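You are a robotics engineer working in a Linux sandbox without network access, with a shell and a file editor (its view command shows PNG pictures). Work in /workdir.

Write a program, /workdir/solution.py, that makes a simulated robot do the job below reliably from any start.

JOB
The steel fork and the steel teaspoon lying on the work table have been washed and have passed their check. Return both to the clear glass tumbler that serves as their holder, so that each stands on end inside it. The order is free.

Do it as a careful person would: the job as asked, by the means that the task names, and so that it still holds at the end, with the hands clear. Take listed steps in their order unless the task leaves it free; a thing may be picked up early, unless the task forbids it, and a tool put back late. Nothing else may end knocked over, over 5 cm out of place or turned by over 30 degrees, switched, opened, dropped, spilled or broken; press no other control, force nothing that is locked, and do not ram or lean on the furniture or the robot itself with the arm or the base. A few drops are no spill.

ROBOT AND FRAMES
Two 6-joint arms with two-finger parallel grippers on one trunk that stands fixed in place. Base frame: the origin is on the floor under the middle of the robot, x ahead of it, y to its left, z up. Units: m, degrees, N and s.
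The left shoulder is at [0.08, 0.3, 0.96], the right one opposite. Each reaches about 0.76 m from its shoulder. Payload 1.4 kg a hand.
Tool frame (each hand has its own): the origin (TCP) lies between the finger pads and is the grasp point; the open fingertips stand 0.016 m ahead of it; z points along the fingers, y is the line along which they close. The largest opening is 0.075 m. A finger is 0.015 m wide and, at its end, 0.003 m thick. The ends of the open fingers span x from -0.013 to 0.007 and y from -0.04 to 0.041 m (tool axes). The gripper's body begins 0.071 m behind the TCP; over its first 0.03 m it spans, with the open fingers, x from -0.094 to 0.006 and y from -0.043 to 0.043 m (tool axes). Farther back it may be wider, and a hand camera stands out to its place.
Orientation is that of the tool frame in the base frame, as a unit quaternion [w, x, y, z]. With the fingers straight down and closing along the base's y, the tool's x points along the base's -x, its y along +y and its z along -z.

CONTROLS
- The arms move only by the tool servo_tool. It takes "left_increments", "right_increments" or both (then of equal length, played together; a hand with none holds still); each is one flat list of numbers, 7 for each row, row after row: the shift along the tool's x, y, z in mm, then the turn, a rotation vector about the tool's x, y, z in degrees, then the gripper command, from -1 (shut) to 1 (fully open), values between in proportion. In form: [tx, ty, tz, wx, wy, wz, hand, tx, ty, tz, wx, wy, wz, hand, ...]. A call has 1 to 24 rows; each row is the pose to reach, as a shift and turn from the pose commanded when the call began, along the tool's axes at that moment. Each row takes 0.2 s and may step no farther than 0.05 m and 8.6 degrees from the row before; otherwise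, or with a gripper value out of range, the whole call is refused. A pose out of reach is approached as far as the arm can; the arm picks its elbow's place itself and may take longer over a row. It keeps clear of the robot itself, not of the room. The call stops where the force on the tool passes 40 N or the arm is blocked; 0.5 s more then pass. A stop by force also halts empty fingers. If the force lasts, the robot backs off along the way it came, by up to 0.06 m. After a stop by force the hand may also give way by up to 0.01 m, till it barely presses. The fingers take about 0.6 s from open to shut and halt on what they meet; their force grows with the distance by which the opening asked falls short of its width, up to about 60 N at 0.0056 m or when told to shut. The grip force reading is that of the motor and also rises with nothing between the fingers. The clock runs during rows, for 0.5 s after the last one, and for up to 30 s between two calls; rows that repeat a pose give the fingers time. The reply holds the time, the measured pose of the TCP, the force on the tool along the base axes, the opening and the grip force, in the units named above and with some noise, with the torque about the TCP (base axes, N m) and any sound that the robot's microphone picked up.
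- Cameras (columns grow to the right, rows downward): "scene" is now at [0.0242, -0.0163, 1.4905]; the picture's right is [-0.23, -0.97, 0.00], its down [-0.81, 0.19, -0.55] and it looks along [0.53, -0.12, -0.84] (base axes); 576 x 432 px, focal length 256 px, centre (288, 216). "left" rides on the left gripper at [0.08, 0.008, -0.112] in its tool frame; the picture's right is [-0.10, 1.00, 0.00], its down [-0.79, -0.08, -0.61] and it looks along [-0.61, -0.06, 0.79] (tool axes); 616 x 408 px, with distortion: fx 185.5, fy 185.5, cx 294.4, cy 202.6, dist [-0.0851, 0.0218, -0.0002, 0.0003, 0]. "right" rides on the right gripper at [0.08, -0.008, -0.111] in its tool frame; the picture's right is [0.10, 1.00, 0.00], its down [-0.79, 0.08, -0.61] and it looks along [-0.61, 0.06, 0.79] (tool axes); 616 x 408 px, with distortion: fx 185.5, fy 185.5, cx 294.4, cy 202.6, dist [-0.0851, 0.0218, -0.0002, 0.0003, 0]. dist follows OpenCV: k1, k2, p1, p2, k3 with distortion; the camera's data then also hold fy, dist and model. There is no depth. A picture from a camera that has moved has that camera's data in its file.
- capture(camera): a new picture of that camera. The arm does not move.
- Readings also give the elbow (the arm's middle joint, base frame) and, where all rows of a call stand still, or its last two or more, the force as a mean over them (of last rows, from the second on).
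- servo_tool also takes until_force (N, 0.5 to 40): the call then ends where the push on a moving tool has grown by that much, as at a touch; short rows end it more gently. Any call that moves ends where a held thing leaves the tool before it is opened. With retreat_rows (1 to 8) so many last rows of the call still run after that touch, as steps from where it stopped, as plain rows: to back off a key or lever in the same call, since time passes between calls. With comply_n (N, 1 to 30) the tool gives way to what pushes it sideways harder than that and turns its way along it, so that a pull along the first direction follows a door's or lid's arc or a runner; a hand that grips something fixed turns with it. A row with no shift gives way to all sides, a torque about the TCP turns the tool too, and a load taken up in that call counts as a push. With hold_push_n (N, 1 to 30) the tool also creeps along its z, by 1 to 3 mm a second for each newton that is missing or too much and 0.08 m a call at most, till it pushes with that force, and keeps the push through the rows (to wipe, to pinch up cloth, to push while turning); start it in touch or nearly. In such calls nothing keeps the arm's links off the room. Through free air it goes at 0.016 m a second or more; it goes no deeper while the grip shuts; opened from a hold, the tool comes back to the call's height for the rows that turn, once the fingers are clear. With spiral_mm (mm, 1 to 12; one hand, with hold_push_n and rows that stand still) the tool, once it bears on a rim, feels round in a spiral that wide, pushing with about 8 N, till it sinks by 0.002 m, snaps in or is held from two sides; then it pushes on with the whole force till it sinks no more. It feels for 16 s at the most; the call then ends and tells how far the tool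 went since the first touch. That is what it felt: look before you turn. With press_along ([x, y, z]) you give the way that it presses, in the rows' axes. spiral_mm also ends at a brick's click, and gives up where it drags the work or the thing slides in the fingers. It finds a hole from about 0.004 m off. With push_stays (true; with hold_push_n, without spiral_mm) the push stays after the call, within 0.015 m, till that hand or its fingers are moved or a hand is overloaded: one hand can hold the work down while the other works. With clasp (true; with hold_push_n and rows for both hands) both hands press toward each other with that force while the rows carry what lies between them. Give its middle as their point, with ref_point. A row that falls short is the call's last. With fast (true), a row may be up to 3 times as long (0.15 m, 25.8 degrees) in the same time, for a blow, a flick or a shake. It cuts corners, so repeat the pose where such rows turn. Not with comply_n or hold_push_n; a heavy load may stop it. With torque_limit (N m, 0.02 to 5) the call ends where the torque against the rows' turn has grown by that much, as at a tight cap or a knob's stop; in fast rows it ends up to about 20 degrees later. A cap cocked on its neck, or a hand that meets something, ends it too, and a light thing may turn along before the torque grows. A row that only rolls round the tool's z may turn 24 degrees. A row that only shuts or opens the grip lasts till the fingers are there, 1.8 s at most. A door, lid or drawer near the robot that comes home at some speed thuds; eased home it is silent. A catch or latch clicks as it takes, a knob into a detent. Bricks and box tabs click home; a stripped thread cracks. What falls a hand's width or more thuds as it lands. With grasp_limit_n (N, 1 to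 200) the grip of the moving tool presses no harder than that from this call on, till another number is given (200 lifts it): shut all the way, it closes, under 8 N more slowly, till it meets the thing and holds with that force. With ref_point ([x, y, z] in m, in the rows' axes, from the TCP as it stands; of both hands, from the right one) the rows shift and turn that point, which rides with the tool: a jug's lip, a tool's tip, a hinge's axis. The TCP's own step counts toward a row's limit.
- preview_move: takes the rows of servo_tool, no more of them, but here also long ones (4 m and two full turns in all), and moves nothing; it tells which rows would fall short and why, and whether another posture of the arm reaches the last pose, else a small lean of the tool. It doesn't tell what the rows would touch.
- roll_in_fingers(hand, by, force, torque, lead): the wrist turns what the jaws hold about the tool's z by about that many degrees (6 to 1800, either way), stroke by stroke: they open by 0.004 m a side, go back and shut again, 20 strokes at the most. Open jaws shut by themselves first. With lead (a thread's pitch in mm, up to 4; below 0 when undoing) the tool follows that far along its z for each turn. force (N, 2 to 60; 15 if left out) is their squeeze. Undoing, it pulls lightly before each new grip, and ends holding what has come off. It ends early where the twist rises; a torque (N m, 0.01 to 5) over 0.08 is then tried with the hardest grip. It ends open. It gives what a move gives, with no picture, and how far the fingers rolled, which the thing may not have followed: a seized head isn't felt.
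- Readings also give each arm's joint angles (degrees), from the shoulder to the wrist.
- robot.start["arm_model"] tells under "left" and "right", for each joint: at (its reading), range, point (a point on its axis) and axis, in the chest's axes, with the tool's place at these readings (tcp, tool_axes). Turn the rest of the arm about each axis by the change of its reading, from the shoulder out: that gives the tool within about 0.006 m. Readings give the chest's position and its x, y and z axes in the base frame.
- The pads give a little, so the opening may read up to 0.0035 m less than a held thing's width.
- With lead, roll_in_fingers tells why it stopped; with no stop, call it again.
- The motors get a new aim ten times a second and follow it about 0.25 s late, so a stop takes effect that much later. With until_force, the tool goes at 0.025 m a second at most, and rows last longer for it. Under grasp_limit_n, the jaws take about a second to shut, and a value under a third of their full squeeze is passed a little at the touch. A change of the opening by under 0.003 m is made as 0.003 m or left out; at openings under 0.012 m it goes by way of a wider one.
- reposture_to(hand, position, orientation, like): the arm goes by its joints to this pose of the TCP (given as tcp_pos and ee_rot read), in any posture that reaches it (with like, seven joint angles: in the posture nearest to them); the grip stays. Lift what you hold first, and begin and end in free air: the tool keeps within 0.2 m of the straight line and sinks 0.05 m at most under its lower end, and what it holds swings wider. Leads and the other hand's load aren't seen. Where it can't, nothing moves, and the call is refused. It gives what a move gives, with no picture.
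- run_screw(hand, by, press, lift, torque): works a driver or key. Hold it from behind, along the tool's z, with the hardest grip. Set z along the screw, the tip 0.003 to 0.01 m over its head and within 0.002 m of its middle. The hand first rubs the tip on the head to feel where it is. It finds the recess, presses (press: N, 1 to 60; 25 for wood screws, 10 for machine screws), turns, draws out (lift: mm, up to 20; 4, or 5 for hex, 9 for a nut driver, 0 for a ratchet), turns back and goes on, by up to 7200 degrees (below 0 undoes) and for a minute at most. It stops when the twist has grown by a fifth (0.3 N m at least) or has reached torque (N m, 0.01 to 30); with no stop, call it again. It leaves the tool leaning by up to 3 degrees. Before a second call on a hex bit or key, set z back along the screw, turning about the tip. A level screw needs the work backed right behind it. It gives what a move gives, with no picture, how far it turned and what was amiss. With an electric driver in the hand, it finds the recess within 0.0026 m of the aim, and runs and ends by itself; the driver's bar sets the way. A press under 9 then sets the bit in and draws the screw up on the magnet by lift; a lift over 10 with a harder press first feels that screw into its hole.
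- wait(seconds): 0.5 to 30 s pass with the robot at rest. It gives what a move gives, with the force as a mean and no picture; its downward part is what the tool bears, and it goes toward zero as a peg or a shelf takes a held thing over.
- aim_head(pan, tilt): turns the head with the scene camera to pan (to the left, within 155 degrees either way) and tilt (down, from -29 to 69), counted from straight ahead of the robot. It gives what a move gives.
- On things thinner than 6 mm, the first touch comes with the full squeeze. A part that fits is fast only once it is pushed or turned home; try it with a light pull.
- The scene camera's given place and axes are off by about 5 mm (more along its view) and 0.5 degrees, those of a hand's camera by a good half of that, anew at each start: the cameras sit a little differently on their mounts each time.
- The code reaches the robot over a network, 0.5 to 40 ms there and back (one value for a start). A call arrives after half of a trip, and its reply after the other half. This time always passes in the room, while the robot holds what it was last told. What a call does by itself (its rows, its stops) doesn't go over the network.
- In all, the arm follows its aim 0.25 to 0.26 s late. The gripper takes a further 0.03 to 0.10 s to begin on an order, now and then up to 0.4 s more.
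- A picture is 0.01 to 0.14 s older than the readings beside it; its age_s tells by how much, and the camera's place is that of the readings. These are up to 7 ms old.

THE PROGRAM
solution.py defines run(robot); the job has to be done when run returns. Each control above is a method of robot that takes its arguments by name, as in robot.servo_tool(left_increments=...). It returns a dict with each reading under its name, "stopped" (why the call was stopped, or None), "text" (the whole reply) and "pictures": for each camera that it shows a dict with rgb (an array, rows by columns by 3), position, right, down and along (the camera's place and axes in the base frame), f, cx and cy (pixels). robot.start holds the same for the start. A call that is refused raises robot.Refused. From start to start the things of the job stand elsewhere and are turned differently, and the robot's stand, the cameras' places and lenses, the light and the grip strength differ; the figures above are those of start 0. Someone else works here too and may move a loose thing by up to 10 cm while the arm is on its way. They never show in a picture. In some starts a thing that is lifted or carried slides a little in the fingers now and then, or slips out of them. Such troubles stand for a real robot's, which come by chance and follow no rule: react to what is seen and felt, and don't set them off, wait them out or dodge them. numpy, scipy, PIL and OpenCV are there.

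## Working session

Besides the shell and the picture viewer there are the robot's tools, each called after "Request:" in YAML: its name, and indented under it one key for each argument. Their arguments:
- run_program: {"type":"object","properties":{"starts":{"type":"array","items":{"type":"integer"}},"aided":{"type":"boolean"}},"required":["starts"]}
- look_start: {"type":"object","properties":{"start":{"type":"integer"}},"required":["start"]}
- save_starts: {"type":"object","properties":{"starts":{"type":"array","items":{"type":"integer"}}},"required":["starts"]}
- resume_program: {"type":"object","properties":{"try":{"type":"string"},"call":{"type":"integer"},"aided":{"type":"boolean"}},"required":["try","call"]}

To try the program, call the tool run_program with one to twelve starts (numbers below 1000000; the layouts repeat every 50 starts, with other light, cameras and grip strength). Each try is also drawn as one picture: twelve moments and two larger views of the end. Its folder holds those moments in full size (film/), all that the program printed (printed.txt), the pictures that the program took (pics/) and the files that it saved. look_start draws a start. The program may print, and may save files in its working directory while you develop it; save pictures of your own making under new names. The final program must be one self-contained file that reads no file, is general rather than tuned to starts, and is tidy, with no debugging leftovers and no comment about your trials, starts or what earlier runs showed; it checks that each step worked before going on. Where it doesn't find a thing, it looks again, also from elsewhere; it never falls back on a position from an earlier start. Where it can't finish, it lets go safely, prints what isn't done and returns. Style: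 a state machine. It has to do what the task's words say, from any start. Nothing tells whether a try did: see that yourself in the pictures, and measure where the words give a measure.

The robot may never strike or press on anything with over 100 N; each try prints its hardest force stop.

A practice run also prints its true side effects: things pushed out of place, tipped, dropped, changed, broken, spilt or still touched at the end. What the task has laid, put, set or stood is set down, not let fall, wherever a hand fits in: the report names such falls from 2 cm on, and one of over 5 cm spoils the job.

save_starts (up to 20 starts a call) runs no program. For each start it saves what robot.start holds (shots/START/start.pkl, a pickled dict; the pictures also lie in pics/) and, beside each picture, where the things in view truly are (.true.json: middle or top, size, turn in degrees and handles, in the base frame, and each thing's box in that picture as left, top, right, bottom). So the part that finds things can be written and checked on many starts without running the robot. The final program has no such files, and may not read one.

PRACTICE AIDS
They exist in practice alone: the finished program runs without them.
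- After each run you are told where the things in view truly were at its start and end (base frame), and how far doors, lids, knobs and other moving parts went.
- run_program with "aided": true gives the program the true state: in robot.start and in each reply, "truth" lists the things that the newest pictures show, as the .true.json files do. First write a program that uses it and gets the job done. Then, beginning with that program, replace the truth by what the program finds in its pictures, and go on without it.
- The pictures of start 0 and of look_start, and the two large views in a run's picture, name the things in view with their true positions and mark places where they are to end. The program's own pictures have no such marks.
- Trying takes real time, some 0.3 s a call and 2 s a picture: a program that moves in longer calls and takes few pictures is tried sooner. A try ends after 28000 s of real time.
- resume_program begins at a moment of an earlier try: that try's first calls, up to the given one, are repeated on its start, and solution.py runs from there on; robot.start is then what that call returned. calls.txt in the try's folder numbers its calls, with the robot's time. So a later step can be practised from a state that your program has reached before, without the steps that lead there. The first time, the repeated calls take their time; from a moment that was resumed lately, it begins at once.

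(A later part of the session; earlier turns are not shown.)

```bash
cd /workdir && cat src/10_head.py src/30_arm.py src/40_plan.py
```

```text
"""Stand the fork and the teaspoon, heads down, in the glass tumbler.

The head camera surveys the table.  A hand then finds a piece with its own camera, pinches the
handle, turns it upright, takes its bearings on the rim and lowers the piece into the glass.
A piece that lies so that no hand can do this in one go is first laid down in a better place.
Lengths are in metres and angles in radians; a place is the frame of a piece on the table.
"""
import itertools
import math
from dataclasses import dataclass, replace

import cv2
import numpy as np
from scipy.spatial.transform import Rotation

UP = np.array([0.0, 0.0, 1.0])
DEG = math.pi / 180

TABLE_Z = 0.9
TABLE_THICKNESS = 0.03
GLASS_FLOOR_Z = TABLE_Z + 0.012
RIM_Z = TABLE_Z + 0.092
RIM_RADIUS = 0.0385
BORE_RADIUS = 0.035


@dataclass(frozen=True)
class Shape:
    """A piece of cutlery as it lies; each station is a distance from the tip of its head."""
    name: str
    stations_mm: tuple
    widths_mm: tuple
    heights_mm: tuple
    carry_at: float     # station for carrying it level: near its balance, well off the table
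    stand_at: float     # station for standing it up: keeps the fingers above the rim
    bends_mm: tuple = ()    # of its spine to the left, if it lies on an edge

    @property
    def length(self):
        return self.stations_mm[-1] / 1000

    def width(self, station):
        return np.interp(station * 1000, self.stations_mm, self.widths_mm) / 1000

    def height(self, station):
        return np.interp(station * 1000, self.stations_mm, self.heights_mm) / 1000

    def points(self, station, across=0.0):
        """Points in its own frame: origin on the table under its middle, x to the head."""
        station, across = np.broadcast_arrays(station, across)
        if self.bends_mm:
            across = across + np.interp(station * 1000, self.stations_mm, self.bends_mm) / 1000
        return np.stack([self.length / 2 - station, across, self.height(station)], -1)

    def spine(self, count):
        return self.points(np.linspace(0, self.length, count))

    def outline(self, count=21):
        """Left edge, spine and right edge at evenly spaced stations: (count, 3, 3)."""
        station = np.linspace(0, self.length, count)[:, None]
        return self.points(station, self.width(station) / 2 * [1, 0, -1])

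    def turned_over(self):
        """Its shapes when it lies face down, on its left edge and on its right edge."""
        widths, heights = np.array(self.widths_mm), np.array(self.heights_mm)
        share = np.array(self.stations_mm) / self.stations_mm[-1]
        arch = heights[0] + share * (heights[-1] - heights[0]) - heights
        yield replace(self, heights_mm=tuple(arch - arch.min() + 1))
        for side in (1, -1):
            yield replace(self, widths_mm=tuple(1.5 + widths / 4),
                          heights_mm=tuple((widths.max() * (1 - share) + widths[-1] * share) / 2),
                          bends_mm=tuple(side * (heights - 1000 * self.height(self.stand_at))))


SPOON = Shape("teaspoon",
              (0, 5, 12, 25, 35, 45, 51, 60, 90, 107, 120, 133, 140),
              (6, 16, 24, 29, 26, 13, 5, 4.5, 6.5, 7.5, 8, 8.5, 6),
              (10, 10, 10, 10, 11, 12, 12.5, 11.5, 6.3, 3.2, 1.6, 2, 3),
              carry_at=0.078, stand_at=0.094)
FORK = Shape("fork",
             (0, 15, 33, 45, 52, 60, 70, 80, 100, 120, 140, 170, 195),
             (22, 22, 23, 24, 25, 22, 13, 6, 6.5, 8, 9, 11, 9),
             (21, 9.5, 1.5, 3.5, 5.5, 8.3, 11.6, 12, 9.7, 7.3, 4.3, 1.7, 2.5),
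             carry_at=0.102, stand_at=0.126)
PIECES = (SPOON, FORK)      # the short one first, so that no tall handle is in the hand's way


class Setback(Exception):
    """A step did not work out as planned."""


# ---------------------------------------------------------------- geometry

def unit(v):
    v = np.asarray(v, float)
    return v / np.linalg.norm(v, axis=-1, keepdims=True)


def turn(vector):
    """Rotation matrices from rotation vectors, for any leading shape."""
    vector = np.asarray(vector, float)
    return Rotation.from_rotvec(vector.reshape(-1, 3)).as_matrix().reshape(vector.shape + (3,))


def turn_about(axis, angle):
    return turn(np.asarray(angle, float)[..., None] * np.eye(3)["xyz".index(axis)])


def rotation_vector(matrix):
    return Rotation.from_matrix(matrix).as_rotvec()


def level(azimuth):
    """The horizontal unit vector of this azimuth."""
    azimuth = np.asarray(azimuth, float)
    return np.stack([np.cos(azimuth), np.sin(azimuth), 0 * azimuth], -1)


def azimuth_of(v):
    return np.arctan2(v[..., 1], v[..., 0])


def flat_distance(a, b):
    return np.hypot(a[..., 0] - b[..., 0], a[..., 1] - b[..., 1])


def grid(*axes):
    """All combinations of the values, as one flat array for each axis."""
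    return [a.ravel() for a in np.meshgrid(*axes, indexing="ij")]


def spread(half_range, step):
    count = round(half_range / step)
    return np.arange(-count, count + 1) * step


@dataclass
class Pose:
    """A frame, or an array of frames."""
    p: np.ndarray
    R: np.ndarray

    def __getitem__(self, index):
        return Pose(self.p[index], self.R[index])

    def __matmul__(self, other):
        return Pose(self.p + (self.R @ other.p[..., None])[..., 0], self.R @ other.R)

    def inverse(self):
        back = np.swapaxes(self.R, -1, -2)
        return Pose(-(back @ self.p[..., None])[..., 0], back)

    def place(self, points):
        """Points (n, 3) of this frame in the outer frame: (..., n, 3)."""
        return self.p[..., None, :] + points @ np.swapaxes(self.R, -1, -2)

    def moved(self, shift):
        return Pose(self.p + shift, self.R)

    def toward(self, other, share):
        """The poses at these shares of the straight way to another."""
        share, twist = np.asarray(share)[..., None], rotation_vector(self.R.T @ other.R)
        return Pose(self.p + share * (other.p - self.p), self.R @ turn(share * twist))


IDENTITY = Pose(np.zeros(3), np.eye(3))


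def lying(x, y, heading):
    """The frame of a piece that lies on the table."""
    x, y, heading = np.broadcast_arrays(x, y, heading)
    return Pose(np.stack([x, y, np.full(x.shape, TABLE_Z)], -1), turn_about("z", heading))


def aimed(azimuth, pitch, roll=0.0):
    """Tool axes that point along an azimuth, pitched down, with the hand's camera below."""
    return (turn_about("z", azimuth) @ turn_about("y", math.pi / 2 + np.asarray(pitch))
            @ turn_about("z", roll))


# ---------------------------------------------------------------- arms

SHOULDER_OFFSET, UPPER_ARM, FOREARM, WRIST_LINK = 0.02, 0.264, 0.2523, 0.074
FOREARM_BEND = math.atan2(0.06, 0.245)
LEAST_FOLD = 7 * DEG        # a straighter elbow may snap through and lock on the wrong side
EASY_FOLD = 18 * DEG        # nearer to straight, friction in the joints reads as a great force
FULL_SPAN = math.hypot(UPPER_ARM + FOREARM * math.cos(LEAST_FOLD), FOREARM * math.sin(LEAST_FOLD))
TCP_FROM_WRIST = np.array([0.044, 0.0, 0.166])
WRIST_PIVOT = np.array([-0.044, 0.0, -0.22])     # about here the loaded wrist gives way
JOINT_LOW = np.array([-140, -86, 15, -86.5, -84, -116]) * DEG
JOINT_HIGH = np.array([140, 116, 170, 86.5, 84, 116]) * DEG
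MAX_ROWS = 24
FULL_OPENING = 0.075
FINGER_REACH = 0.016
FINGER_HALF_WIDTH = 0.007
CAMERA_IN_TOOL = np.array([0.08, 0.0, -0.112])

# Spheres (x, y, z, radius) in the tool frame that cover the hand, from the fingertips back.
HAND_SPHERES = np.array(
    [(x, side * y, z, radius) for x, y, z, radius in
     [(0.0, 0.015, 0.009, 0.007), (-0.003, 0.022, -0.02, 0.01), (-0.035, 0.02, -0.025, 0.012),
      (-0.005, 0.04, -0.05, 0.013), (-0.08, 0.035, -0.068, 0.014)] for side in (1, -1)]
    + [(-0.044, 0, -0.07, 0.04), (-0.044, 0, -0.12, 0.042), (-0.044, 0, -0.175, 0.05),
       (-0.044, 0, -0.24, 0.05), (0.04, 0, -0.117, 0.01), (0.085, 0, -0.118, 0.018)])
FINGERTIPS = 2
# Corners of a finger in the tool frame, with y counted outward from its pad.
FINGER_CORNERS = [(x, y, z) for x, thickness, z in
                  [(0.007, 0.003, 0.016), (-0.007, 0.003, 0.016), (0.006, 0.03, -0.05),
                   (-0.06, 0.03, -0.05), (0.006, 0.03, -0.07), (-0.06, 0.03, -0.07)]
                  for y in (0, thickness)]
PALM_CORNERS = list(itertools.product((0.008, -0.09), (-0.06, 0.06), (-0.066, -0.15)))


class Hand:
    """One arm: its kinematics, its readings and its moves.

    Joints are counted alike for both arms: yaw, shoulder, elbow, wrist pitch, swing, roll.
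    """

    def __init__(self, robot, name):
        self.robot = robot
        self.name = name
        self.side = 1 if name == "left" else -1
        self.base = np.array([0.06, 0.3 * self.side, 0.96])
        self.parked = np.array([50 * self.side, -25, 110, 50, 0, 0]) * DEG
        self.reading = robot.start
        self.commanded = self.pose
        self.opening = FULL_OPENING

    @property
    def pose(self):
        w, x, y, z = self.reading[self.name + "_ee_rot"]
        return Pose(np.array(self.reading[self.name + "_tcp_pos"], float),
                    Rotation.from_quat([x, y, z, w]).as_matrix())

    @property
    def gap(self):
        return self.reading[self.name + "_width"]

    @property
    def lag(self):
        """How far the hand is above where it is told to be."""
        return self.pose.p[2] - self.commanded.p[2]

    def forward(self, joints):
        yaw, shoulder, elbow, pitch, swing, roll = np.moveaxis(joints, -1, 0)

        def link(angle):
            return np.sin(angle)[..., None] * level(yaw) + np.cos(angle)[..., None] * UP

        total = shoulder + elbow + pitch
        wrist = (self.base + SHOULDER_OFFSET * level(yaw) + UPPER_ARM * link(shoulder)
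                 + FOREARM * link(shoulder + elbow - FOREARM_BEND) + WRIST_LINK * link(total))
        axes = (turn_about("z", yaw) @ turn_about("y", total) @ turn_about("x", -swing)
                @ turn_about("z", roll))
        return Pose(wrist + axes @ TCP_FROM_WRIST, axes)

    def joints_for(self, pose):
        """The elbow-up joints for poses, and how far each pose is inside the arm's limits."""
        wrist = pose.p - pose.R @ TCP_FROM_WRIST - self.base
        yaw = azimuth_of(wrist)
        out, x, z = level(yaw), pose.R[..., 0], pose.R[..., 2]
        swing = np.arcsin(np.clip(np.cross(out, z)[..., 2], -1, 1))
        total = np.arctan2((z * out).sum(-1), z[..., 2])
        ahead = (wrist * out).sum(-1) - SHOULDER_OFFSET - WRIST_LINK * np.sin(total)
        above = wrist[..., 2] - WRIST_LINK * np.cos(total)
        span = np.hypot(ahead, above)
        fold = np.arccos(np.clip((span ** 2 - UPPER_ARM ** 2 - FOREARM ** 2)
                                 / (2 * UPPER_ARM * FOREARM), -1, math.cos(LEAST_FOLD)))
        shoulder = np.arctan2(ahead, above) - np.arctan2(FOREARM * np.sin(fold),
                                                         UPPER_ARM + FOREARM * np.cos(fold))
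        elbow = fold + FOREARM_BEND
        pitch = (total - shoulder - elbow + math.pi) % math.tau - math.pi
        unrolled = np.cos(total)[..., None] * out - np.sin(total)[..., None] * UP
        roll = np.arctan2((x * np.cross(z, unrolled)).sum(-1), (x * unrolled).sum(-1))
        joints = np.stack([yaw, shoulder, elbow, pitch, swing, roll], -1)
        to_stops = np.minimum(joints - JOINT_LOW, JOINT_HIGH - joints).min(-1)
        return joints, np.minimum(FULL_SPAN - span, 0.12 * to_stops)

    def spare_reach(self, pose):
        return self.joints_for(pose)[1]

    def seeming(self, place, felt_height):
        """A place as the readings have it, if the hand meets the table too high as it droops."""
        lever = -self.pose.R @ WRIST_PIVOT * [1, 1, 0]
        droop = turn(np.cross(lever, UP) * felt_height / (lever @ lever + 0.06 ** 2))
        return Pose(place.p + felt_height * UP, droop @ place.R)

    def raised(self, pose, up, back=0.0):
        """A pose higher up and nearer to the shoulder: near enough to keep the elbow well bent."""
        outward = level(azimuth_of(pose.p - self.base))
        shifts = up * UP - (back + np.arange(0, 0.08, 0.001))[:, None] * outward
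        bent = self.joints_for(pose.moved(shifts))[0][:, 2] > FOREARM_BEND + EASY_FOLD
        return pose.moved(shifts[np.argmax(bent)])

    def play(self, poses, **options):
        """Command the poses in one call, one a row."""
        rows, grip = [], 2 * self.opening / FULL_OPENING - 1
        for pose in poses:
            step = self.commanded.inverse() @ pose
            rows += [*(1000 * step.p), *(rotation_vector(step.R) / DEG), grip]
        self.reading = self.robot.servo_tool(
            **{self.name + "_increments": [float(v) for v in rows]}, **options)
        self.commanded, stopped = poses[-1], self.reading["stopped"]
        if stopped or any("out of reach" in key for key in self.reading):
            self.stay()
        if stopped:
            raise Setback(f"the {self.name} hand was stopped: {stopped}")

    def stay(self):
        """Command the present pose outright, so that the next rows count from a known one."""
        self.commanded = self.pose
        x, y, z, w = Rotation.from_matrix(self.commanded.R).as_quat().tolist()
        self.reading = self.robot.reposture_to(
            hand=self.name, position=self.commanded.p.tolist(), orientation=[w, x, y, z],
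            like=self.reading[self.name + "_joint angles"])

    def follow(self, joint_path, pace):
        """Move along a finely sampled path of joints by `pace` a row, gently at each call's ends.

        Turns count as lengths too: a nearly stretched arm swings if its joints are hurried.
        """
        path = self.forward(joint_path)
        twists = rotation_vector(np.swapaxes(path.R[:-1], 1, 2) @ path.R[1:])
        lengths = np.maximum.reduce([np.linalg.norm(np.diff(path.p, axis=0), axis=1),
                                     0.28 * np.linalg.norm(twists, axis=1),
                                     0.4 * np.abs(np.diff(joint_path[:, 1:3], axis=0)).max(1)])
        way = np.r_[0, np.cumsum(lengths + 1e-9)]
        ramp = max(2, round(pace / 0.007))
        calls = math.ceil(way[-1] / pace / (MAX_ROWS + 1 - ramp))
        row = np.arange(math.ceil(way[-1] / calls / pace + ramp - 1.4))
        speeds = np.tile(np.minimum(ramp, 1 + np.minimum(row, row[::-1])), calls)
        marks = np.cumsum(speeds) / speeds.sum() * way[-1]
        joints = np.stack([np.interp(marks, way, column) for column in joint_path.T], -1)
        for part in np.split(joints, calls):
            self.play([self.forward(angles) for angles in part])

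    def glide(self, goal, pace=0.012):
        """Move in a straight line."""
        self.follow(self.joints_for(self.commanded.toward(goal, np.linspace(0, 1, 40)))[0], pace)

    def steer(self, goal, pace=0.012):
        """Glide to a pose, aiming off by as much as the soft joints now miss their aim."""
        miss = np.clip(self.commanded.p - self.pose.p, [-0.025, -0.025, -0.015], 0.025)
        aims = [goal.moved(miss * share) for share in (1, [0.5, 0.5, 1], [0, 0, 1], 0.5)]
< truncated lines 346-378 >
...anded.moved(-sink * min(1, row / 2) * UP)
                   for row in range(1, rows + 1)], **options)
# ---------------------------------------------------------------- planning

HOVER = 0.032           # height over a grasp from which the hand looks, and to which it lifts
GRASP_OPENING = 0.03
RIM_GAP = 0.03          # height of the hanging head over the rim while it is aimed
EXTRA_MOVE_COST = 3.0
FAILURE_COST = 0.6
AWKWARD = 6.0           # cost of a grasp above which rarer ones are considered too


@dataclass
class Obstacles:
    """What a hand has to keep off: the table, the glass and some spheres (x, y, z, radius)."""
    glass: np.ndarray
    spheres: list

    def off_things(self, points, radii):
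        gap = np.ones(points.shape[:-1])
        if self.glass is not None:
            out = flat_distance(points, self.glass) - RIM_RADIUS - 0.002
            up = points[..., 2] - RIM_Z
            gap = np.where((out > 0) & (up > 0), np.hypot(out, up), np.maximum(out, up))
        for sphere in self.spheres:
            gap = np.minimum(gap, np.linalg.norm(points - sphere[:3], axis=-1) - sphere[3])
        return (gap - radii).min(-1)

    @staticmethod
    def off_table(points, radii):
        return (points[..., 2] - TABLE_Z - radii).min(-1)


def spheres_around(points, radius):
    return np.c_[points, np.broadcast_to(radius, len(points))]


def find_path(hand, goal_joints, obstacles, load=None):
    """The shortest of a family of arched joint paths that keeps clear."""
    body = HAND_SPHERES if load is None else np.r_[HAND_SPHERES, load]
    start = hand.joints_for(hand.commanded)[0]
    arches = np.zeros((140, 6))
    arches[:, 1:4] = np.transpose(grid([0, -4, -8, -14, -22, -32, -45], [0, -12, 12, -25, 25],
                                       [0, -15, 15, -35])) * DEG
    low, high = np.minimum(JOINT_LOW, start), np.maximum(JOINT_HIGH, start)
    low[2] = min(start[2], goal_joints[2], FOREARM_BEND + EASY_FOLD)

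    def paths(arch, count):
        t = np.linspace(0, 1, count)[:, None]
        joints = start + (goal_joints - start) * t * t * (3 - 2 * t)
        return np.clip(joints + arch[..., None, :] * np.sin(math.pi * t), low, high)

    poses = hand.forward(paths(arches, 40))
    points = poses.place(body[:, :3])
    travelled = np.linalg.norm(np.diff(points, axis=1), axis=-1).mean(-1).cumsum(-1)
    travelled = np.pad(travelled, ((0, 0), (1, 0)))
    cost, blocked = travelled[:, -1].copy(), False
    for gap, margin in ((obstacles.off_table(points, body[:, 3]), 0.035),
                        (obstacles.off_things(points, body[:, 3]), 0.04)):
        wanted = np.minimum(margin, np.minimum(
            gap[:, :1] + 0.2 * travelled, gap[:, -1:] + 0.2 * (travelled[:, -1:] - travelled)))
        lack = (wanted - gap).max(-1)
        cost += 30 * np.maximum(lack, 0)
        blocked = blocked | (lack > 0.022)
    if blocked.all():
        raise Setback(f"there is no clear way for the {hand.name} hand")
    return paths(arches[np.argmin(np.where(blocked, np.inf, cost))], 200)


@dataclass
class Grasp:
    """A pinch across the handle.

    `tool` is the tool's pose in the piece's frame with the fingertips on the table;
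    `spine` is where in that frame the piece comes to lie as the fingers draw it into line.
    """
    hand: Hand
    station: float
    tool: Pose
    spine: np.ndarray
    awkwardness: float

    @classmethod
    def of(cls, hand, shape, station, tilt, bank=0.0, camera_side=1, skew=0.0):
        """Tilt turns the fingers to the camera's side, bank round the handle, skew off its line."""
        axes = (turn_about("z", skew) @ np.diag([camera_side, -camera_side, -1.0])
                @ turn_about("x", bank) @ turn_about("y", tilt))
        depth = (shape.height(station) - FINGER_HALF_WIDTH * abs(axes[2, 0])) / -axes[2, 2]
        pinched = shape.points(station)
        tcp = pinched + (depth - FINGER_REACH) * axes[:, 2]
        spine = Pose(pinched, turn_about("z", skew)).place(shape.spine(9) - pinched)
        easy_bank = 18 * DEG * min(1, pinched[2] / 0.008)   # the upper finger must get a purchase
        awkwardness = ((bank / easy_bank) ** 2 + (tilt / (35 * DEG)) ** 2
                       + (skew / (20 * DEG)) ** 2 + 0.2 * (camera_side < 0))
        return cls(hand, station, Pose(tcp, axes), spine, awkwardness)

    @property
    def open_dip(self):
        """How much lower than when shut the lower of the open fingertips reaches."""
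        return abs(self.tool.R[2, 1]) * (GRASP_OPENING - 0.006) / 2

    @property
    def sees_edge_on(self):
        """Whether the camera comes too low to make out the piece between the fingers."""
        return self.tool.place(CAMERA_IN_TOOL[None])[0, 2] < 0.048

    def likeness(self, other):
        """1 for the same grasp, falling to 0 for quite another."""
        angle = np.linalg.norm(rotation_vector(self.tool.R.T @ other.tool.R))
        alike = self.hand is other.hand and self.station == other.station
        return alike * math.exp(-(angle / (10 * DEG)) ** 2)

    def shove(self, place, obstacles):
        """How far the piece would push other things as the fingers close."""
        return max(0.0, -obstacles.off_things(place.place(self.spine), 0.004))

    def cost(self, places, obstacles, margin):
        """The cost of this grasp for each place of the piece; infinite where it cannot be."""
        poses = places @ self.tool
        spare = np.minimum(self.hand.spare_reach(poses),
                           self.hand.spare_reach(poses.moved(HOVER * UP)))
        cost = np.full(len(spare), np.inf)
        near = spare > margin
        points = poses[near].place(HAND_SPHERES[:, :3])
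        room = obstacles.off_things(points, HAND_SPHERES[:, 3])
        over = obstacles.off_table(points[:, FINGERTIPS:], HAND_SPHERES[FINGERTIPS:, 3])
        cost[near] = np.where((room > 0.004 + margin) & (over > 0.005),
                              np.exp(-spare[near] / 0.006) + 4 * np.exp(-room / 0.012), np.inf)
        return cost + self.awkwardness + self.sees_edge_on


@dataclass
class Hold:
    """A piece in a hand.

    `piece` is its frame in the tool's; `give` is the tool's true frame in that of its reading.
    """
    hand: Hand
    shape: Shape
    station: float
    piece: Pose
    give: Pose

    @property
    def frame(self):
        """The piece in the frame of the tool's reading; half the droop was there at the grasp."""
        droop = rotation_vector(self.give.R)[1]
        return self.give @ Pose(np.zeros(3), turn_about("y", -droop / 2)) @ self.piece

    def points(self, points):
        return self.frame.place(points)

    def spheres(self):
        station = np.linspace(0, self.shape.length, 9)
        spine = self.points(self.shape.points(station))
        return spheres_around(spine, self.shape.width(station) / 3)


@dataclass
class Insertion:
    """The tool's poses with the head over the glass, just in it, and on its floor."""
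    above: Pose
    entered: Pose
    inside: Pose
    across: np.ndarray      # the head's level shift that takes it off another piece's handle
    cost: float

    def steps(self):
        """The way down; the shift `across` comes early, while the head is still high."""
        share = np.array([0.2, 0.4, 0.6, 0.8, 1, 1])
        lead = np.minimum(share / 0.4, 1) - share
        return [*self.above.toward(self.entered, [0.4, 1]),
                *self.entered.toward(self.inside, share).moved(lead[:, None] * self.across)]


def plan_insertion(hold, glass, standing):
    """How to stand a held piece in the glass; None if that is out of reach.

    It is to lean away from the hand, face up, which is the steepest way for it to come to rest.
    `standing` holds the spines of the pieces that are already there, counted from the rim's middle.
    """
    hand, shape = hold.hand, hold.shape
    outline = hold.points(shape.outline().reshape(-1, 3))
    tip, balance = hold.points(shape.points([0, shape.carry_at]))
    azimuth = azimuth_of(glass - hand.base)
    pitch, ahead, aside = grid(np.arange(-24, 52, 2) * DEG, spread(0.021, 0.003),
                               spread(0.012, 0.006))
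    spots = glass + ahead[:, None] * level(azimuth) + aside[:, None] * level(azimuth + math.pi / 2)
    axes = aimed(azimuth, pitch)

    inside = Pose(spots - axes @ tip, axes).moved((GLASS_FLOOR_Z + 0.001 - RIM_Z) * UP)
    lowest = inside.place(hold.give.place(HAND_SPHERES[:, :3]))[..., 2] - HAND_SPHERES[:, 3]
    drop = np.maximum.reduce([RIM_Z + 0.006 - lowest[:, :4].min(-1),
                              TABLE_Z + 0.014 - lowest.min(-1), 0 * pitch])
    inside = inside.moved(drop[:, None] * UP)
    points = inside.place(outline)
    to_wall = BORE_RADIUS - flat_distance(points, glass)
    head_room = np.where(points[..., 2] < RIM_Z - 0.035, to_wall, 1).min(-1)
    rim_room = np.where(points[..., 2] < RIM_Z + 0.004, to_wall, 1).min(-1)
    lean = np.arcsin(axes @ unit(balance - tip) @ level(azimuth))
    spare = hand.spare_reach(inside)
    cost = ((drop / 0.006) ** 2 + 3 * np.exp(-head_room / 0.005) + ((rim_room - 0.007) / 0.016) ** 2
            + ((lean - 19 * DEG) / (9 * DEG)) ** 2 + (aside / 0.02) ** 2
            + 2 * np.exp(-spare / 0.004))
    for spine in standing:      # go down where the other piece is lowest
        cost += (((spots - glass) @ level(azimuth_of(spine[-1] - spine[0])) + 0.022) / 0.011) ** 2
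    cost[(drop > 0.018) | (head_room < 0.005) | (rim_room < 0.003) | (spare < 0.001)] = np.inf
    best = np.argmin(cost)

    above = Pose(spots - axes @ tip, axes).moved(RIM_GAP * UP)
    entered = above.moved(-(RIM_GAP + 0.022) * UP)
    points = entered.place(outline)
    to_wall = BORE_RADIUS - flat_distance(points, glass)
    tip_room = to_wall[:, :3].min(-1)
    head_room = np.where(points[..., 2] < RIM_Z + 0.004, to_wall, 1).min(-1)
    spare = np.minimum(hand.spare_reach(above), hand.spare_reach(entered))
    entry_cost = (((pitch - pitch[best]) / (20 * DEG)) ** 2 + 20 * np.exp(-tip_room / 0.005)
                  + 5 * np.exp(-head_room / 0.005) + 2 * np.exp(-spare / 0.004))
    for spine, share in itertools.product(standing, (0, 0.15)):      # and past its handle
        tips = (1 - share) * points[:, :3] + share * inside[best].place(outline[:3])
        past = np.linalg.norm(tips[:, :, None] - glass - spine, axis=-1).min((1, 2))
        entry_cost += 4 * np.exp(-past / 0.005)
    entry_cost[(spare < 0.003) | (np.minimum(tip_room, head_room) < 0.006)] = np.inf
    entry = np.argmin(entry_cost)
    total = cost[best] + entry_cost[entry]
    if total == np.inf:
        return None
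    across = spots[best] - spots[entry] if standing else np.zeros(3)
    return Insertion(above[entry], entered[entry], inside[best], across, total)


def stand_grasps(hand, shape, glass, standing, reserve):
    """Grasps from which this hand can stand the piece in the glass, with that step's cost.

    None is banked, as that may roll the handle onto its edge.  Those that would not do with the
    glass farther off by `reserve` cost much more.
    """
    away = level(azimuth_of(glass - hand.base))
    for tilt in np.arange(-20, 27, 6.5) * DEG:
        grasp = Grasp.of(hand, shape, shape.stand_at, tilt)
        hold = Hold(hand, shape, shape.stand_at, grasp.tool.inverse(), IDENTITY)
        for penalty, farther in enumerate((reserve, reserve / 2, 0, -0.015)):
            insertion = plan_insertion(hold, glass + farther * away, standing)
            if insertion:
                yield grasp, insertion.cost + 20 * penalty
                break


def carry_grasps(hands, shape, shifts, tilts, skews):
    """Grasps for carrying the piece level; tilts and skews are in degrees."""
    return [Grasp.of(hand, shape, shape.carry_at + shift, tilt * DEG, bank * DEG, side, skew * DEG)
            for hand, side, shift, tilt, bank, skew
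            in itertools.product(hands, (1, -1), shifts, tilts, spread(50, 10), skews)]


def plan_grasp(finals, hands, shape, place, lay_places, obstacles, failed):
    """The next grasp on the cheapest way to the glass, by up to two moves on the table.

    `finals` are the grasps for standing the piece up, with their costs; grasps like those that
    have `failed` cost more.  Returns the grasp and the place at which to lay the piece (None:
    stand it in the glass), or None if no hand can get at the piece.
    """
    def cost_here(grasp):
        return (grasp.cost(place[None], obstacles, 0.001)[0] + grasp.shove(place, obstacles) / 0.005
                + FAILURE_COST * sum(map(grasp.likeness, failed)))

    direct = [cost_here(grasp) + rest for grasp, rest in finals]
    best_cost, best = min(direct), (finals[int(np.argmin(direct))][0], None)
    if best_cost < min(rest for _, rest in finals) + EXTRA_MOVE_COST:
        return best

    carries = carry_grasps(hands, shape, [0], (-40, -30, -20, -10, 0, 12, 24), [0])
    if min(map(cost_here, carries)) > AWKWARD:
        far_reaching = carry_grasps(hands, shape, (-0.02, 0, 0.016), range(-60, 50, 10),
                                    (0, -28, 28))
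        carries += sorted(far_reaching, key=cost_here)[:40]
    laying = np.array([grasp.cost(lay_places, obstacles, 0.002) for grasp in carries])
    to_go = np.min([grasp.cost(lay_places, obstacles, 0.007) + rest for grasp, rest in finals], 0)
    onward = (laying + to_go).min(1, keepdims=True, initial=np.inf)
    to_go = np.minimum(to_go, (laying + onward).min(0) + EXTRA_MOVE_COST + 0.5)
    twist = np.abs(azimuth_of(lay_places.R[:, :, 0] @ place.R))
    to_go += 2 * flat_distance(lay_places.p, place.p) + 0.15 * twist
    for grasp, costs in zip(carries, laying + to_go):
        cost = cost_here(grasp) + costs.min(initial=np.inf) + EXTRA_MOVE_COST
        if cost < best_cost:
            best_cost, best = cost, (grasp, lay_places[np.argmin(costs)])
    return best if best_cost < np.inf else None


def plan_vantage(hand, target, distance, elevation, above, aside):
    """A pose from which the hand's camera sees a target from about this distance and elevation.

    The target then lies about `above` the way that the fingers point and `aside` to its left.
    """
    farther, flatter, raised, swing = grid(np.arange(0, 0.45, 0.01), np.arange(0, 0.65, 0.05),
                                           np.arange(0, 8, 3.5) * DEG, spread(40, 10) * DEG)
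    azimuth, elevation = azimuth_of(target - hand.base) + swing, elevation * (1 - flatter)
    axes = aimed(azimuth, elevation + above - raised)
    eye = target - (distance + farther)[:, None] * aimed(azimuth + aside, elevation)[..., 2]
    poses = Pose(eye - axes @ CAMERA_IN_TOOL, axes)
    cost = ((farther / 0.05) ** 2 + (flatter / 0.25) ** 2 + (raised / (7 * DEG)) ** 2
            + (swing / (22 * DEG)) ** 2)
    cost[hand.spare_reach(poses) < 0.004] = np.inf
    if cost.min() == np.inf:
        raise Setback(f"the {hand.name} hand cannot get a view of the glass")
    return poses[np.argmin(cost)]
```

```bash
cd /workdir && sh dev/build.sh && cp dev/m.py solution.py && cp dev/m.py dev/final_066.py && cat dev/t65.py dev/t66.py && sed -n 160,199p src/30_arm.py
```

```text
import re,sys,glob,os,pickle,numpy as np
sys.path.insert(0,'dev'); from m import *
np.set_printoptions(precision=0,suppress=True,linewidth=200)
rows=[]
for d in sorted(glob.glob('runs/0[2-9]*')):
    if not os.path.exists(d+'/log.pkl') or d[5:8] in('028','029','030','032','033','034','035','036','037','038','061','062','063','059'): continue
    if d[5:8]<sys.argv[1]: continue
    L=pickle.load(open(d+'/log.pkl','rb')); T={}; ev=[]; cur=None
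    for k,kw,r in L:
        for t in r.get('truth',[]):
            if 'centre' in t: T[t['name']]=t
            elif t['name']=='tumbler': T['floor']=t
        if k=='mark' and kw.get('tag')=='insert':
            cur=dict(shape=kw['shape'],hand=kw['hand'],before=dict(T),in_glass=kw['in_glass'],run=d[5:]); ev.append(cur)
        if k=='mark' and kw.get('tag')=='release': cur['rel']=kw['truth']; cur['rd']=kw['rd']
        if k=='mark' and kw.get('tag')=='plan' : pass
        if k=='capture' and kw['camera']=='scene' and cur and 'rel' in cur and 'after' not in cur: cur['after']=dict(T)
    rows+=ev
pickle.dump(rows,open('dev/insert_events.pkl','wb'))
print(len(rows)); print(rows[0]['before']['teaspoon'])
import sys,pickle,numpy as np
sys.path.insert(0,'dev'); from m import *
np.set_printoptions(precision=0,suppress=True,linewidth=200)
rows=pickle.load(open('dev/insert_events.pkl','rb'))
def geo(T,name,hand):
    sh=FORK if name=='fork' else SPOON
    t=T[name]; c=np.array(t['centre']); g=np.array(T['floor']['top']); d=unit(c-t['handles'][0])
    a=level(azimuth_of(g-[0.06,0.3 if hand=='left' else -0.3,0])); l=np.cross(UP,a)
    tip=c+d*sh.length/2-g
    return np.array([tip@a,tip@l,tip[2]])*1000,np.degrees(np.arcsin(-d[2])),np.degrees(np.arctan2(-d@l,-d@a)),t['tilt']
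print('SPOON')
S=[]
for e in rows:
    if e['shape']=='teaspoon' and 'after' in e and not e['in_glass']:
        r=geo(e['rel'],'teaspoon',e['hand']); a=geo(e['after'],'teaspoon',e['hand']); S.append((e['run'],e['rd'][e['hand']+'_width']*1000,r,a))
for s in sorted(S,key=lambda s:s[2][0][0]): print(s[0],f"w{s[1]:.0f}",'rel',s[2][0],f"{s[2][1]:.0f} az{s[2][2]:.0f} t{s[2][3]}",'-> ',s[3][0],f"{s[3][1]:.0f} az{s[3][2]:.0f} t{s[3][3]}")
        self.follow(self.joints_for(self.commanded.toward(goal, np.linspace(0, 1, 40)))[0], pace)

    def steer(self, goal, pace=0.012):
        """Glide to a pose, aiming off by as much as the soft joints now miss their aim."""
        miss = np.clip(self.commanded.p - self.pose.p, [-0.025, -0.025, -0.015], 0.025)
        aims = [goal.moved(miss * share) for share in (1, [0.5, 0.5, 1], [0, 0, 1], 0.5)]
        self.glide(next((aim for aim in aims if self.spare_reach(aim) > 0.001), goal), pace)

    def settle(self, goal):
        """Bring the reading close to a pose."""
        for _ in range(3):
            self.steer(goal)
            if np.linalg.norm(goal.p - self.pose.p) < 0.004:
                break

    def touch_down(self, pose):
        """Sink on a pose and past it till the table holds the hand, then ease off to a touch.

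        The farther out the hand is, the softer and the more jerky the arm: the steps grow to suit.
        """
        step = 0.004 * max(1, flat_distance(pose.p, self.base) / 0.48) ** 2
        free_lag, stalled = self.lag, 0.0
        self.glide(pose.moved(0.004 * UP), pace=0.008)
        for _ in range(11):
            before = self.pose.p[2]
            self.glide(self.commanded.moved(-step * UP))
            share_sunk = (before - self.pose.p[2]) / step
            if share_sunk > 0.7:
                free_lag, stalled = self.lag, 0.0
            else:
                stalled += 1 - share_sunk
            if stalled > (1.1 if share_sunk < 0.25 else 2.2) and self.lag > 0.005:
                self.glide(self.commanded.moved((self.lag - max(free_lag - 0.002, 0.0025)) * UP))
                return
        raise Setback(f"the {self.name} hand did not feel the table")

    def set_opening(self, opening, rows=4, sink=0.0, **options):
        self.opening = opening
        self.play([self.commanded.moved(-sink * min(1, row / 2) * UP)
                   for row in range(1, rows + 1)], **options)
```

Request:
run_program:
  starts: [448,449,450,451,452,453,454,455,456,457,458,459]

```text
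start 448: the program ran to its end; ended at 339 s after 182 calls; force stops 0; side effects: none; picture: runs/066_start448/film.png
truly, at the start (base frame, m): fork middle [0.482, 0.06, 0.911], turned 135.0 degrees; tumbler top [0.755, -0.004, 0.912], turned -174.0 degrees; teaspoon middle [0.555, -0.105, 0.907], turned 3.0 degrees; cutlery drawer middle [0.556, 0.077, 0.768], slid to 0.0 (shut 0.0, open 0.34); utensil drawer middle [0.556, -0.5, 0.768], slid to 0.0 (shut 0.0, open 0.34)
truly, at the end (base frame, m): fork middle [0.784, -0.014, 0.99], turned 162.0 degrees; tumbler top [0.755, -0.004, 0.912], turned -174.0 degrees; teaspoon middle [0.784, -0.002, 0.976], turned -127.0 degrees; utensil drawer middle [0.556, -0.5, 0.768], slid to 0.0 (shut 0.0, open 0.34)
truly, parts that move: cutlery drawer slides from 0 (shut) to 340 (open) mm: 0 at the start, 0 to 0 on the way, 0 at the end; utensil drawer slides from 0 (shut) to 340 (open) mm: 0 at the start, 0 to 0 on the way, 0 at the end; wire clamp lever turns from 0 (shut) to 155 (open) degrees: -0 at the start, -0 to -0 on the way, -0 at the end; wooden jar lid turns from 0 (shut) to 125 (open) degrees: -0 at the start, -0 to -0 on the way, -0 at the end; wire clamp loop turns from 0 (shut) to 235 (open) degrees: -0.3 at the start, -0.3 to -0.3 on the way, -0.3 at the end; wire clamp bow slides from 0 (shut) to 9 (open) mm: 1.5 at the start, 1.5 to 1.5 on the way, 1.5 at the end
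Setback in step 'pinch': the right hand was stopped: stopped in row 9 (right hand): the held thing left the tool; the commanded pose is now the measured one
Setback in step 'pinch': the right hand was stopped: stopped in row 7 (right hand): the held thing left the tool; the commanded pose is now the measured one
Setback in step 'sight': the left hand was stopped: stopped in row 6 (left hand): the held thing left the tool; the commanded pose is now the measured one
The teaspoon stands in the glass.
The fork stands in the glass.

start 449: the program ran to its end; ended at 204 s after 113 calls; force stops 0; side effects: none; picture: runs/066_start449/film.png
truly, at the start (base frame, m): fork middle [0.524, 0.333, 0.911], turned 21.0 degrees; tumbler top [0.588, 0.108, 0.912], turned -94.0 degrees; teaspoon middle [0.466, -0.174, 0.907], turned -39.0 degrees; tumbler middle [0.588, 0.108, 0.946], turned -94.0 degrees; utensil drawer middle [0.606, -0.45, 0.768], slid to 0.0 (shut 0.0, open 0.34); cutlery drawer middle [0.606, 0.127, 0.768], slid to 0.0 (shut 0.0, open 0.34)
truly, at the end (base frame, m): fork middle [0.615, 0.091, 0.991], turned 156.0 degrees; tumbler top [0.588, 0.108, 0.912], turned -94.0 degrees; teaspoon middle [0.613, 0.12, 0.975], turned -106.0 degrees
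truly, parts that move: utensil drawer slides from 0 (shut) to 340 (open) mm: 0 at the start, 0 to 0 on the way, 0 at the end; cutlery drawer slides from 0 (shut) to 340 (open) mm: 0 at the start, 0 to 0 on the way, 0 at the end; wooden jar lid turns from 0 (shut) to 125 (open) degrees: -0 at the start, -0 to -0 on the way, -0 at the end
Setback in step 'approach': the fork is not where it was seen
The teaspoon stands in the glass.
The fork stands in the glass.

start 450: the program ran to its end; ended at 117 s after 68 calls; force stops 0; side effects: none; picture: runs/066_start450/film.png
truly, at the start (base frame, m): fork middle [0.432, -0.012, 0.911], turned -110.0 degrees; tumbler top [0.61, -0.175, 0.912], turned 93.0 degrees; teaspoon middle [0.413, -0.211, 0.907], turned -147.0 degrees; tumbler middle [0.61, -0.175, 0.946], turned 93.0 degrees; cutlery drawer middle [0.556, 0.027, 0.768], slid to 0.0 (shut 0.0, open 0.34); utensil drawer middle [0.556, -0.55, 0.768], slid to 0.0 (shut 0.0, open 0.34)
truly, at the end (base frame, m): fork middle [0.634, -0.168, 0.994], turned -165.0 degrees; tumbler top [0.61, -0.175, 0.912], turned 93.0 degrees; teaspoon middle [0.636, -0.165, 0.976], turned -174.0 degrees; utensil drawer middle [0.556, -0.55, 0.768], slid to 0.0 (shut 0.0, open 0.34)
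truly, parts that move: cutlery drawer slides from 0 (shut) to 340 (open) mm: 0 at the start, 0 to 0 on the way, 0 at the end; utensil drawer slides from 0 (shut) to 340 (open) mm: 0 at the start, 0 to 0 on the way, 0 at the end; wire clamp lever turns from 0 (shut) to 155 (open) degrees: -0 at the start, -0 to -0 on the way, -0 at the end; wooden jar lid turns from 0 (shut) to 125 (open) degrees: -0 at the start, -0 to -0 on the way, -0 at the end; wire clamp bow slides from 0 (shut) to 9 (open) mm: 1.5 at the start, 1.5 to 1.5 on the way, 1.5 at the end; wire clamp loop turns from 0 (shut) to 235 (open) degrees: -0.3 at the start, -0.3 to -0.3 on the way, -0.3 at the end
The teaspoon stands in the glass.
The fork stands in the glass.

start 451: the program ran to its end; ended at 198 s after 108 calls; force stops 0; side effects: none; picture: runs/066_start451/film.png
truly, at the start (base frame, m): fork middle [0.469, 0.033, 0.911], turned 19.0 degrees; tumbler top [0.736, -0.029, 0.912], turned -67.0 degrees; teaspoon middle [0.408, -0.141, 0.907], turned -43.0 degrees; cutlery drawer middle [0.556, 0.077, 0.768], slid to 0.0 (shut 0.0, open 0.34); utensil drawer middle [0.556, -0.5, 0.768], slid to 0.0 (shut 0.0, open 0.34)
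truly, at the end (base frame, m): fork middle [0.764, -0.015, 0.991], turned -155.0 degrees; teaspoon middle [0.764, -0.019, 0.976], turned 149.0 degrees
truly, parts that move: cutlery drawer slides from 0 (shut) to 340 (open) mm: 0 at the start, 0 to 0 on the way, 0 at the end; utensil drawer slides from 0 (shut) to 340 (open) mm: 0 at the start, 0 to 0 on the way, 0 at the end; wooden jar lid turns from 0 (shut) to 125 (open) degrees: -0 at the start, -0 to -0 on the way, -0 at the end; wire clamp bow slides from 0 (shut) to 9 (open) mm: 1.5 at the start, 1.5 to 1.5 on the way, 1.5 at the end; wire clamp lever turns from 0 (shut) to 155 (open) degrees: -0 at the start, -0 to -0 on the way, -0 at the end
The teaspoon stands in the glass.
The fork stands in the glass.

start 452: the program ran to its end; ended at 115 s after 67 calls; force stops 0; side effects: none; picture: runs/066_start452/film.png
truly, at the start (base frame, m): fork middle [0.482, 0.266, 0.911], turned -75.0 degrees; tumbler top [0.543, -0.05, 0.912], turned 87.0 degrees; teaspoon middle [0.374, -0.078, 0.907], turned 108.0 degrees; utensil drawer middle [0.506, -0.5, 0.768], slid to 0.0 (shut 0.0, open 0.34); cutlery drawer middle [0.506, 0.077, 0.768], slid to 0.0 (shut 0.0, open 0.34); tumbler middle [0.543, -0.05, 0.946], turned 87.0 degrees
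truly, at the end (base frame, m): fork middle [0.567, -0.07, 0.99], turned 141.0 degrees; tumbler top [0.543, -0.05, 0.912], turned 87.0 degrees; teaspoon middle [0.569, -0.063, 0.976], turned -158.0 degrees; utensil drawer middle [0.506, -0.5, 0.768], slid to 0.0 (shut 0.0, open 0.34)
truly, parts that move: utensil drawer slides from 0 (shut) to 340 (open) mm: 0 at the start, 0 to 0 on the way, 0 at the end; cutlery drawer slides from 0 (shut) to 340 (open) mm: 0 at the start, 0 to 0 on the way, 0 at the end; wire clamp lever turns from 0 (shut) to 155 (open) degrees: -0 at the start, -0 to -0 on the way, -0 at the end; wire clamp bow slides from 0 (shut) to 9 (open) mm: 1.5 at the start, 1.5 to 1.5 on the way, 1.5 at the end; wooden jar lid turns from 0 (shut) to 125 (open) degrees: -0 at the start, -0 to -0 on the way, -0 at the end
The teaspoon stands in the glass.
The fork stands in the glass.

start 453: the program ran to its end; ended at 215 s after 123 calls; force stops 0; side effects: none; picture: runs/066_start453/film.png
truly, at the start (base frame, m): fork middle [0.376, 0.123, 0.911], turned -70.0 degrees; tumbler top [0.675, -0.137, 0.912], turned -29.0 degrees; teaspoon middle [0.544, -0.052, 0.907], turned 111.0 degrees; utensil drawer middle [0.506, -0.55, 0.768], slid to 0.0 (shut 0.0, open 0.34); cutlery drawer middle [0.506, 0.027, 0.768], slid to 0.0 (shut 0.0, open 0.34)
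truly, at the end (base frame, m): fork middle [0.703, -0.131, 0.992], turned -167.0 degrees; tumbler top [0.675, -0.137, 0.912], turned -29.0 degrees; teaspoon middle [0.703, -0.132, 0.975], turned -122.0 degrees; utensil drawer middle [0.506, -0.55, 0.768], slid to 0.0 (shut 0.0, open 0.34)
truly, parts that move: utensil drawer slides from 0 (shut) to 340 (open) mm: 0 at the start, 0 to 0 on the way, 0 at the end; cutlery drawer slides from 0 (shut) to 340 (open) mm: 0 at the start, 0 to 0 on the way, 0 at the end; wire clamp lever turns from 0 (shut) to 155 (open) degrees: -0 at the start, -0 to -0 on the way, -0 at the end; wire clamp bow slides from 0 (shut) to 9 (open) mm: 1.5 at the start, 1.5 to 1.5 on the way, 1.5 at the end; wooden jar lid turns from 0 (shut) to 125 (open) degrees: -0 at the start, -0 to -0 on the way, -0 at the end
The teaspoon stands in the glass.
The fork stands in the glass.

start 454: the program ran to its end; ended at 174 s after 94 calls; force stops 0; side effects: none; picture: runs/066_start454/film.png
truly, at the start (base frame, m): fork middle [0.45, 0.186, 0.911], turned -55.0 degrees; tumbler top [0.606, 0.1, 0.912], turned -65.0 degrees; teaspoon middle [0.488, -0.129, 0.907], turned -84.0 degrees; cutlery drawer middle [0.506, 0.127, 0.768], slid to 0.0 (shut 0.0, open 0.34); tumbler middle [0.606, 0.1, 0.946], turned -65.0 degrees; utensil drawer middle [0.506, -0.45, 0.768], slid to 0.0 (shut 0.0, open 0.34)
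truly, at the end (base frame, m): fork middle [0.619, 0.129, 0.991], turned -122.0 degrees; teaspoon middle [0.625, 0.106, 0.971], turned -116.0 degrees; utensil drawer middle [0.506, -0.45, 0.768], slid to 0.0 (shut 0.0, open 0.34)
truly, parts that move: cutlery drawer slides from 0 (shut) to 340 (open) mm: 0 at the start, 0 to 0 on the way, 0 at the end; utensil drawer slides from 0 (shut) to 340 (open) mm: 0 at the start, 0 to 0 on the way, 0 at the end; wire clamp bow slides from 0 (shut) to 9 (open) mm: 1.5 at the start, 1.5 to 1.5 on the way, 1.5 at the end; wire clamp lever turns from 0 (shut) to 155 (open) degrees: -0 at the start, -0 to -0 on the way, -0 at the end; wooden jar lid turns from 0 (shut) to 125 (open) degrees: -0 at the start, -0 to -0 on the way, -0 at the end
The teaspoon stands in the glass.
The fork stands in the glass.

start 455: the program ran to its end; ended at 188 s after 101 calls; force stops 0; side effects: none; picture: runs/066_start455/film.png
truly, at the start (base frame, m): fork middle [0.444, 0.033, 0.911], turned -49.0 degrees; tumbler top [0.589, -0.059, 0.912], turned -88.0 degrees; teaspoon middle [0.471, -0.188, 0.907], turned -170.0 degrees; utensil drawer middle [0.506, -0.55, 0.768], slid to 0.0 (shut 0.0, open 0.34); cutlery drawer middle [0.506, 0.027, 0.768], slid to 0.0 (shut 0.0, open 0.34)
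truly, at the end (base frame, m): fork middle [0.616, -0.045, 0.991], turned -151.0 degrees; tumbler top [0.589, -0.059, 0.912], turned -88.0 degrees; teaspoon middle [0.614, -0.044, 0.975], turned -103.0 degrees; utensil drawer middle [0.506, -0.55, 0.768], slid to 0.0 (shut 0.0, open 0.34)
truly, parts that move: utensil drawer slides from 0 (shut) to 340 (open) mm: 0 at the start, 0 to 0 on the way, 0 at the end; cutlery drawer slides from 0 (shut) to 340 (open) mm: 0 at the start, 0 to 0 on the way, 0 at the end; wire clamp lever turns from 0 (shut) to 155 (open) degrees: -0 at the start, -0 to -0 on the way, -0 at the end; wire clamp bow slides from 0 (shut) to 9 (open) mm: 1.5 at the start, 1.5 to 1.5 on the way, 1.5 at the end; wooden jar lid turns from 0 (shut) to 125 (open) degrees: -0 at the start, -0 to -0 on the way, -0 at the end; wire clamp loop turns from 0 (shut) to 235 (open) degrees: -0.3 at the start, -0.3 to -0.3 on the way, -0.3 at the end
Setback in step 'pinch': the right hand was stopped: stopped in row 11 (right hand): the held thing left the tool; the commanded pose is now the measured one
The teaspoon stands in the glass.
The fork stands in the glass.

start 456: the program ran to its end; ended at 136 s after 74 calls; force stops 0; side effects: none; picture: runs/066_start456/film.png
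truly, at the start (base frame, m): fork middle [0.342, 0.126, 0.911], turned -129.0 degrees; tumbler top [0.73, -0.08, 0.912], turned -118.0 degrees; teaspoon middle [0.4, -0.217, 0.907], turned 83.0 degrees; utensil drawer middle [0.506, -0.5, 0.768], slid to 0.0 (shut 0.0, open 0.34); cutlery drawer middle [0.506, 0.077, 0.768], slid to 0.0 (shut 0.0, open 0.34)
truly, at the end (base frame, m): fork middle [0.76, -0.087, 0.99], turned 169.0 degrees; tumbler top [0.73, -0.08, 0.912], turned -117.0 degrees; teaspoon middle [0.759, -0.082, 0.975], turned -133.0 degrees; utensil drawer middle [0.506, -0.5, 0.768], slid to 0.0 (shut 0.0, open 0.34)
truly, parts that move: utensil drawer slides from 0 (shut) to 340 (open) mm: 0 at the start, 0 to 0 on the way, 0 at the end; cutlery drawer slides from 0 (shut) to 340 (open) mm: 0 at the start, 0 to 0 on the way, 0 at the end; wire clamp lever turns from 0 (shut) to 155 (open) degrees: -0 at the start, -0 to -0 on the way, -0 at the end; wire clamp bow slides from 0 (shut) to 9 (open) mm: 1.5 at the start, 1.5 to 1.5 on the way, 1.5 at the end; wooden jar lid turns from 0 (shut) to 125 (open) degrees: -0 at the start, -0 to -0 on the way, -0 at the end; wire clamp loop turns from 0 (shut) to 235 (open) degrees: -0.3 at the start, -0.3 to -0.3 on the way, -0.3 at the end
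The teaspoon stands in the glass.
The fork stands in the glass.

start 457: the program ran to its end; ended at 245 s after 124 calls; force stops 0; side effects: none; picture: runs/066_start457/film.png
truly, at the start (base frame, m): fork middle [0.524, 0.22, 0.911], turned -121.0 degrees; tumbler top [0.746, 0.001, 0.912], turned -32.0 degrees; teaspoon middle [0.573, -0.238, 0.907], turned -71.0 degrees; utensil drawer middle [0.656, -0.5, 0.768], slid to 0.0 (shut 0.0, open 0.34); cutlery drawer middle [0.656, 0.077, 0.768], slid to 0.0 (shut 0.0, open 0.34)
truly, at the end (base frame, m): fork middle [0.748, -0.033, 0.995], turned 119.0 degrees; tumbler top [0.741, 0.0, 0.912], turned -34.0 degrees; teaspoon middle [0.763, 0.004, 0.971], turned -122.0 degrees
truly, parts that move: utensil drawer slides from 0 (shut) to 340 (open) mm: 0 at the start, 0 to 0 on the way, 0 at the end; cutlery drawer slides from 0 (shut) to 340 (open) mm: 0 at the start, 0 to 0 on the way, 0 at the end; wooden jar lid turns from 0 (shut) to 125 (open) degrees: -0 at the start, -0 to -0 on the way, -0 at the end; wire clamp lever turns from 0 (shut) to 155 (open) degrees: -0 at the start, -0 to -0 on the way, -0 at the end
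Setback in step 'lay': the right hand was stopped: stopped in row 13 (right hand): the held thing left the tool; the commanded pose is now the measured one
The teaspoon stands in the glass.
The fork stands in the glass.

start 458: the program ran to its end; ended at 343 s after 173 calls; force stops 0; side effects: none; picture: runs/066_start458/film.png
truly, at the start (base frame, m): fork middle [0.496, 0.142, 0.911], turned 66.0 degrees; tumbler top [0.771, -0.013, 0.912], turned 14.0 degrees; teaspoon middle [0.532, -0.141, 0.907], turned -55.0 degrees; cutlery drawer middle [0.556, 0.077, 0.768], slid to 0.0 (shut 0.0, open 0.34); utensil drawer middle [0.556, -0.5, 0.768], slid to 0.0 (shut 0.0, open 0.34)
truly, at the end (base frame, m): fork middle [0.796, -0.031, 0.99], turned 144.0 degrees; tumbler top [0.771, -0.013, 0.912], turned 14.0 degrees; teaspoon middle [0.797, -0.025, 0.975], turned -155.0 degrees
truly, parts that move: cutlery drawer slides from 0 (shut) to 340 (open) mm: 0 at the start, 0 to 0 on the way, 0 at the end; utensil drawer slides from 0 (shut) to 340 (open) mm: 0 at the start, 0 to 0 on the way, 0 at the end; wooden jar lid turns from 0 (shut) to 125 (open) degrees: -0 at the start, -0 to -0 on the way, -0 at the end; wire clamp bow slides from 0 (shut) to 9 (open) mm: 1.5 at the start, 1.5 to 1.5 on the way, 1.5 at the end; wire clamp lever turns from 0 (shut) to 155 (open) degrees: -0 at the start, -0 to -0 on the way, -0 at the end
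Setback in step 'approach': the teaspoon is not where it was seen
Setback in step 'sight': the teaspoon cannot be stood in the glass from this grasp
Setback in step 'pinch': the left hand was stopped: stopped in row 6 (left hand): the held thing left the tool; the commanded pose is now the measured one
The teaspoon stands in the glass.
The fork stands in the glass.

start 459: the program ran to its end; ended at 217 s after 121 calls; force stops 0; side effects: none; picture: runs/066_start459/film.png
truly, at the start (base frame, m): fork middle [0.49, 0.082, 0.911], turned 87.0 degrees; tumbler top [0.702, 0.081, 0.912], turned 99.0 degrees; teaspoon middle [0.554, -0.089, 0.907], turned 154.0 degrees; utensil drawer middle [0.606, -0.5, 0.768], slid to 0.0 (shut 0.0, open 0.34); cutlery drawer middle [0.606, 0.077, 0.768], slid to 0.0 (shut 0.0, open 0.34)
truly, at the end (base frame, m): fork middle [0.732, 0.074, 0.99], turned 167.0 degrees; tumbler top [0.702, 0.081, 0.912], turned 99.0 degrees; teaspoon middle [0.731, 0.087, 0.976], turned -119.0 degrees
truly, parts that move: utensil drawer slides from 0 (shut) to 340 (open) mm: 0 at the start, 0 to 0 on the way, 0 at the end; cutlery drawer slides from 0 (shut) to 340 (open) mm: 0 at the start, 0 to 0 on the way, 0 at the end; wire clamp lever turns from 0 (shut) to 155 (open) degrees: -0 at the start, -0 to -0 on the way, -0 at the end; wooden jar lid turns from 0 (shut) to 125 (open) degrees: -0 at the start, -0 to -0 on the way, -0 at the end; wire clamp loop turns from 0 (shut) to 235 (open) degrees: -0.3 at the start, -0.3 to -0.3 on the way, -0.3 at the end; wire clamp bow slides from 0 (shut) to 9 (open) mm: 1.5 at the start, 1.5 to 1.5 on the way, 1.5 at the end
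The teaspoon stands in the glass.
The fork stands in the glass.
```

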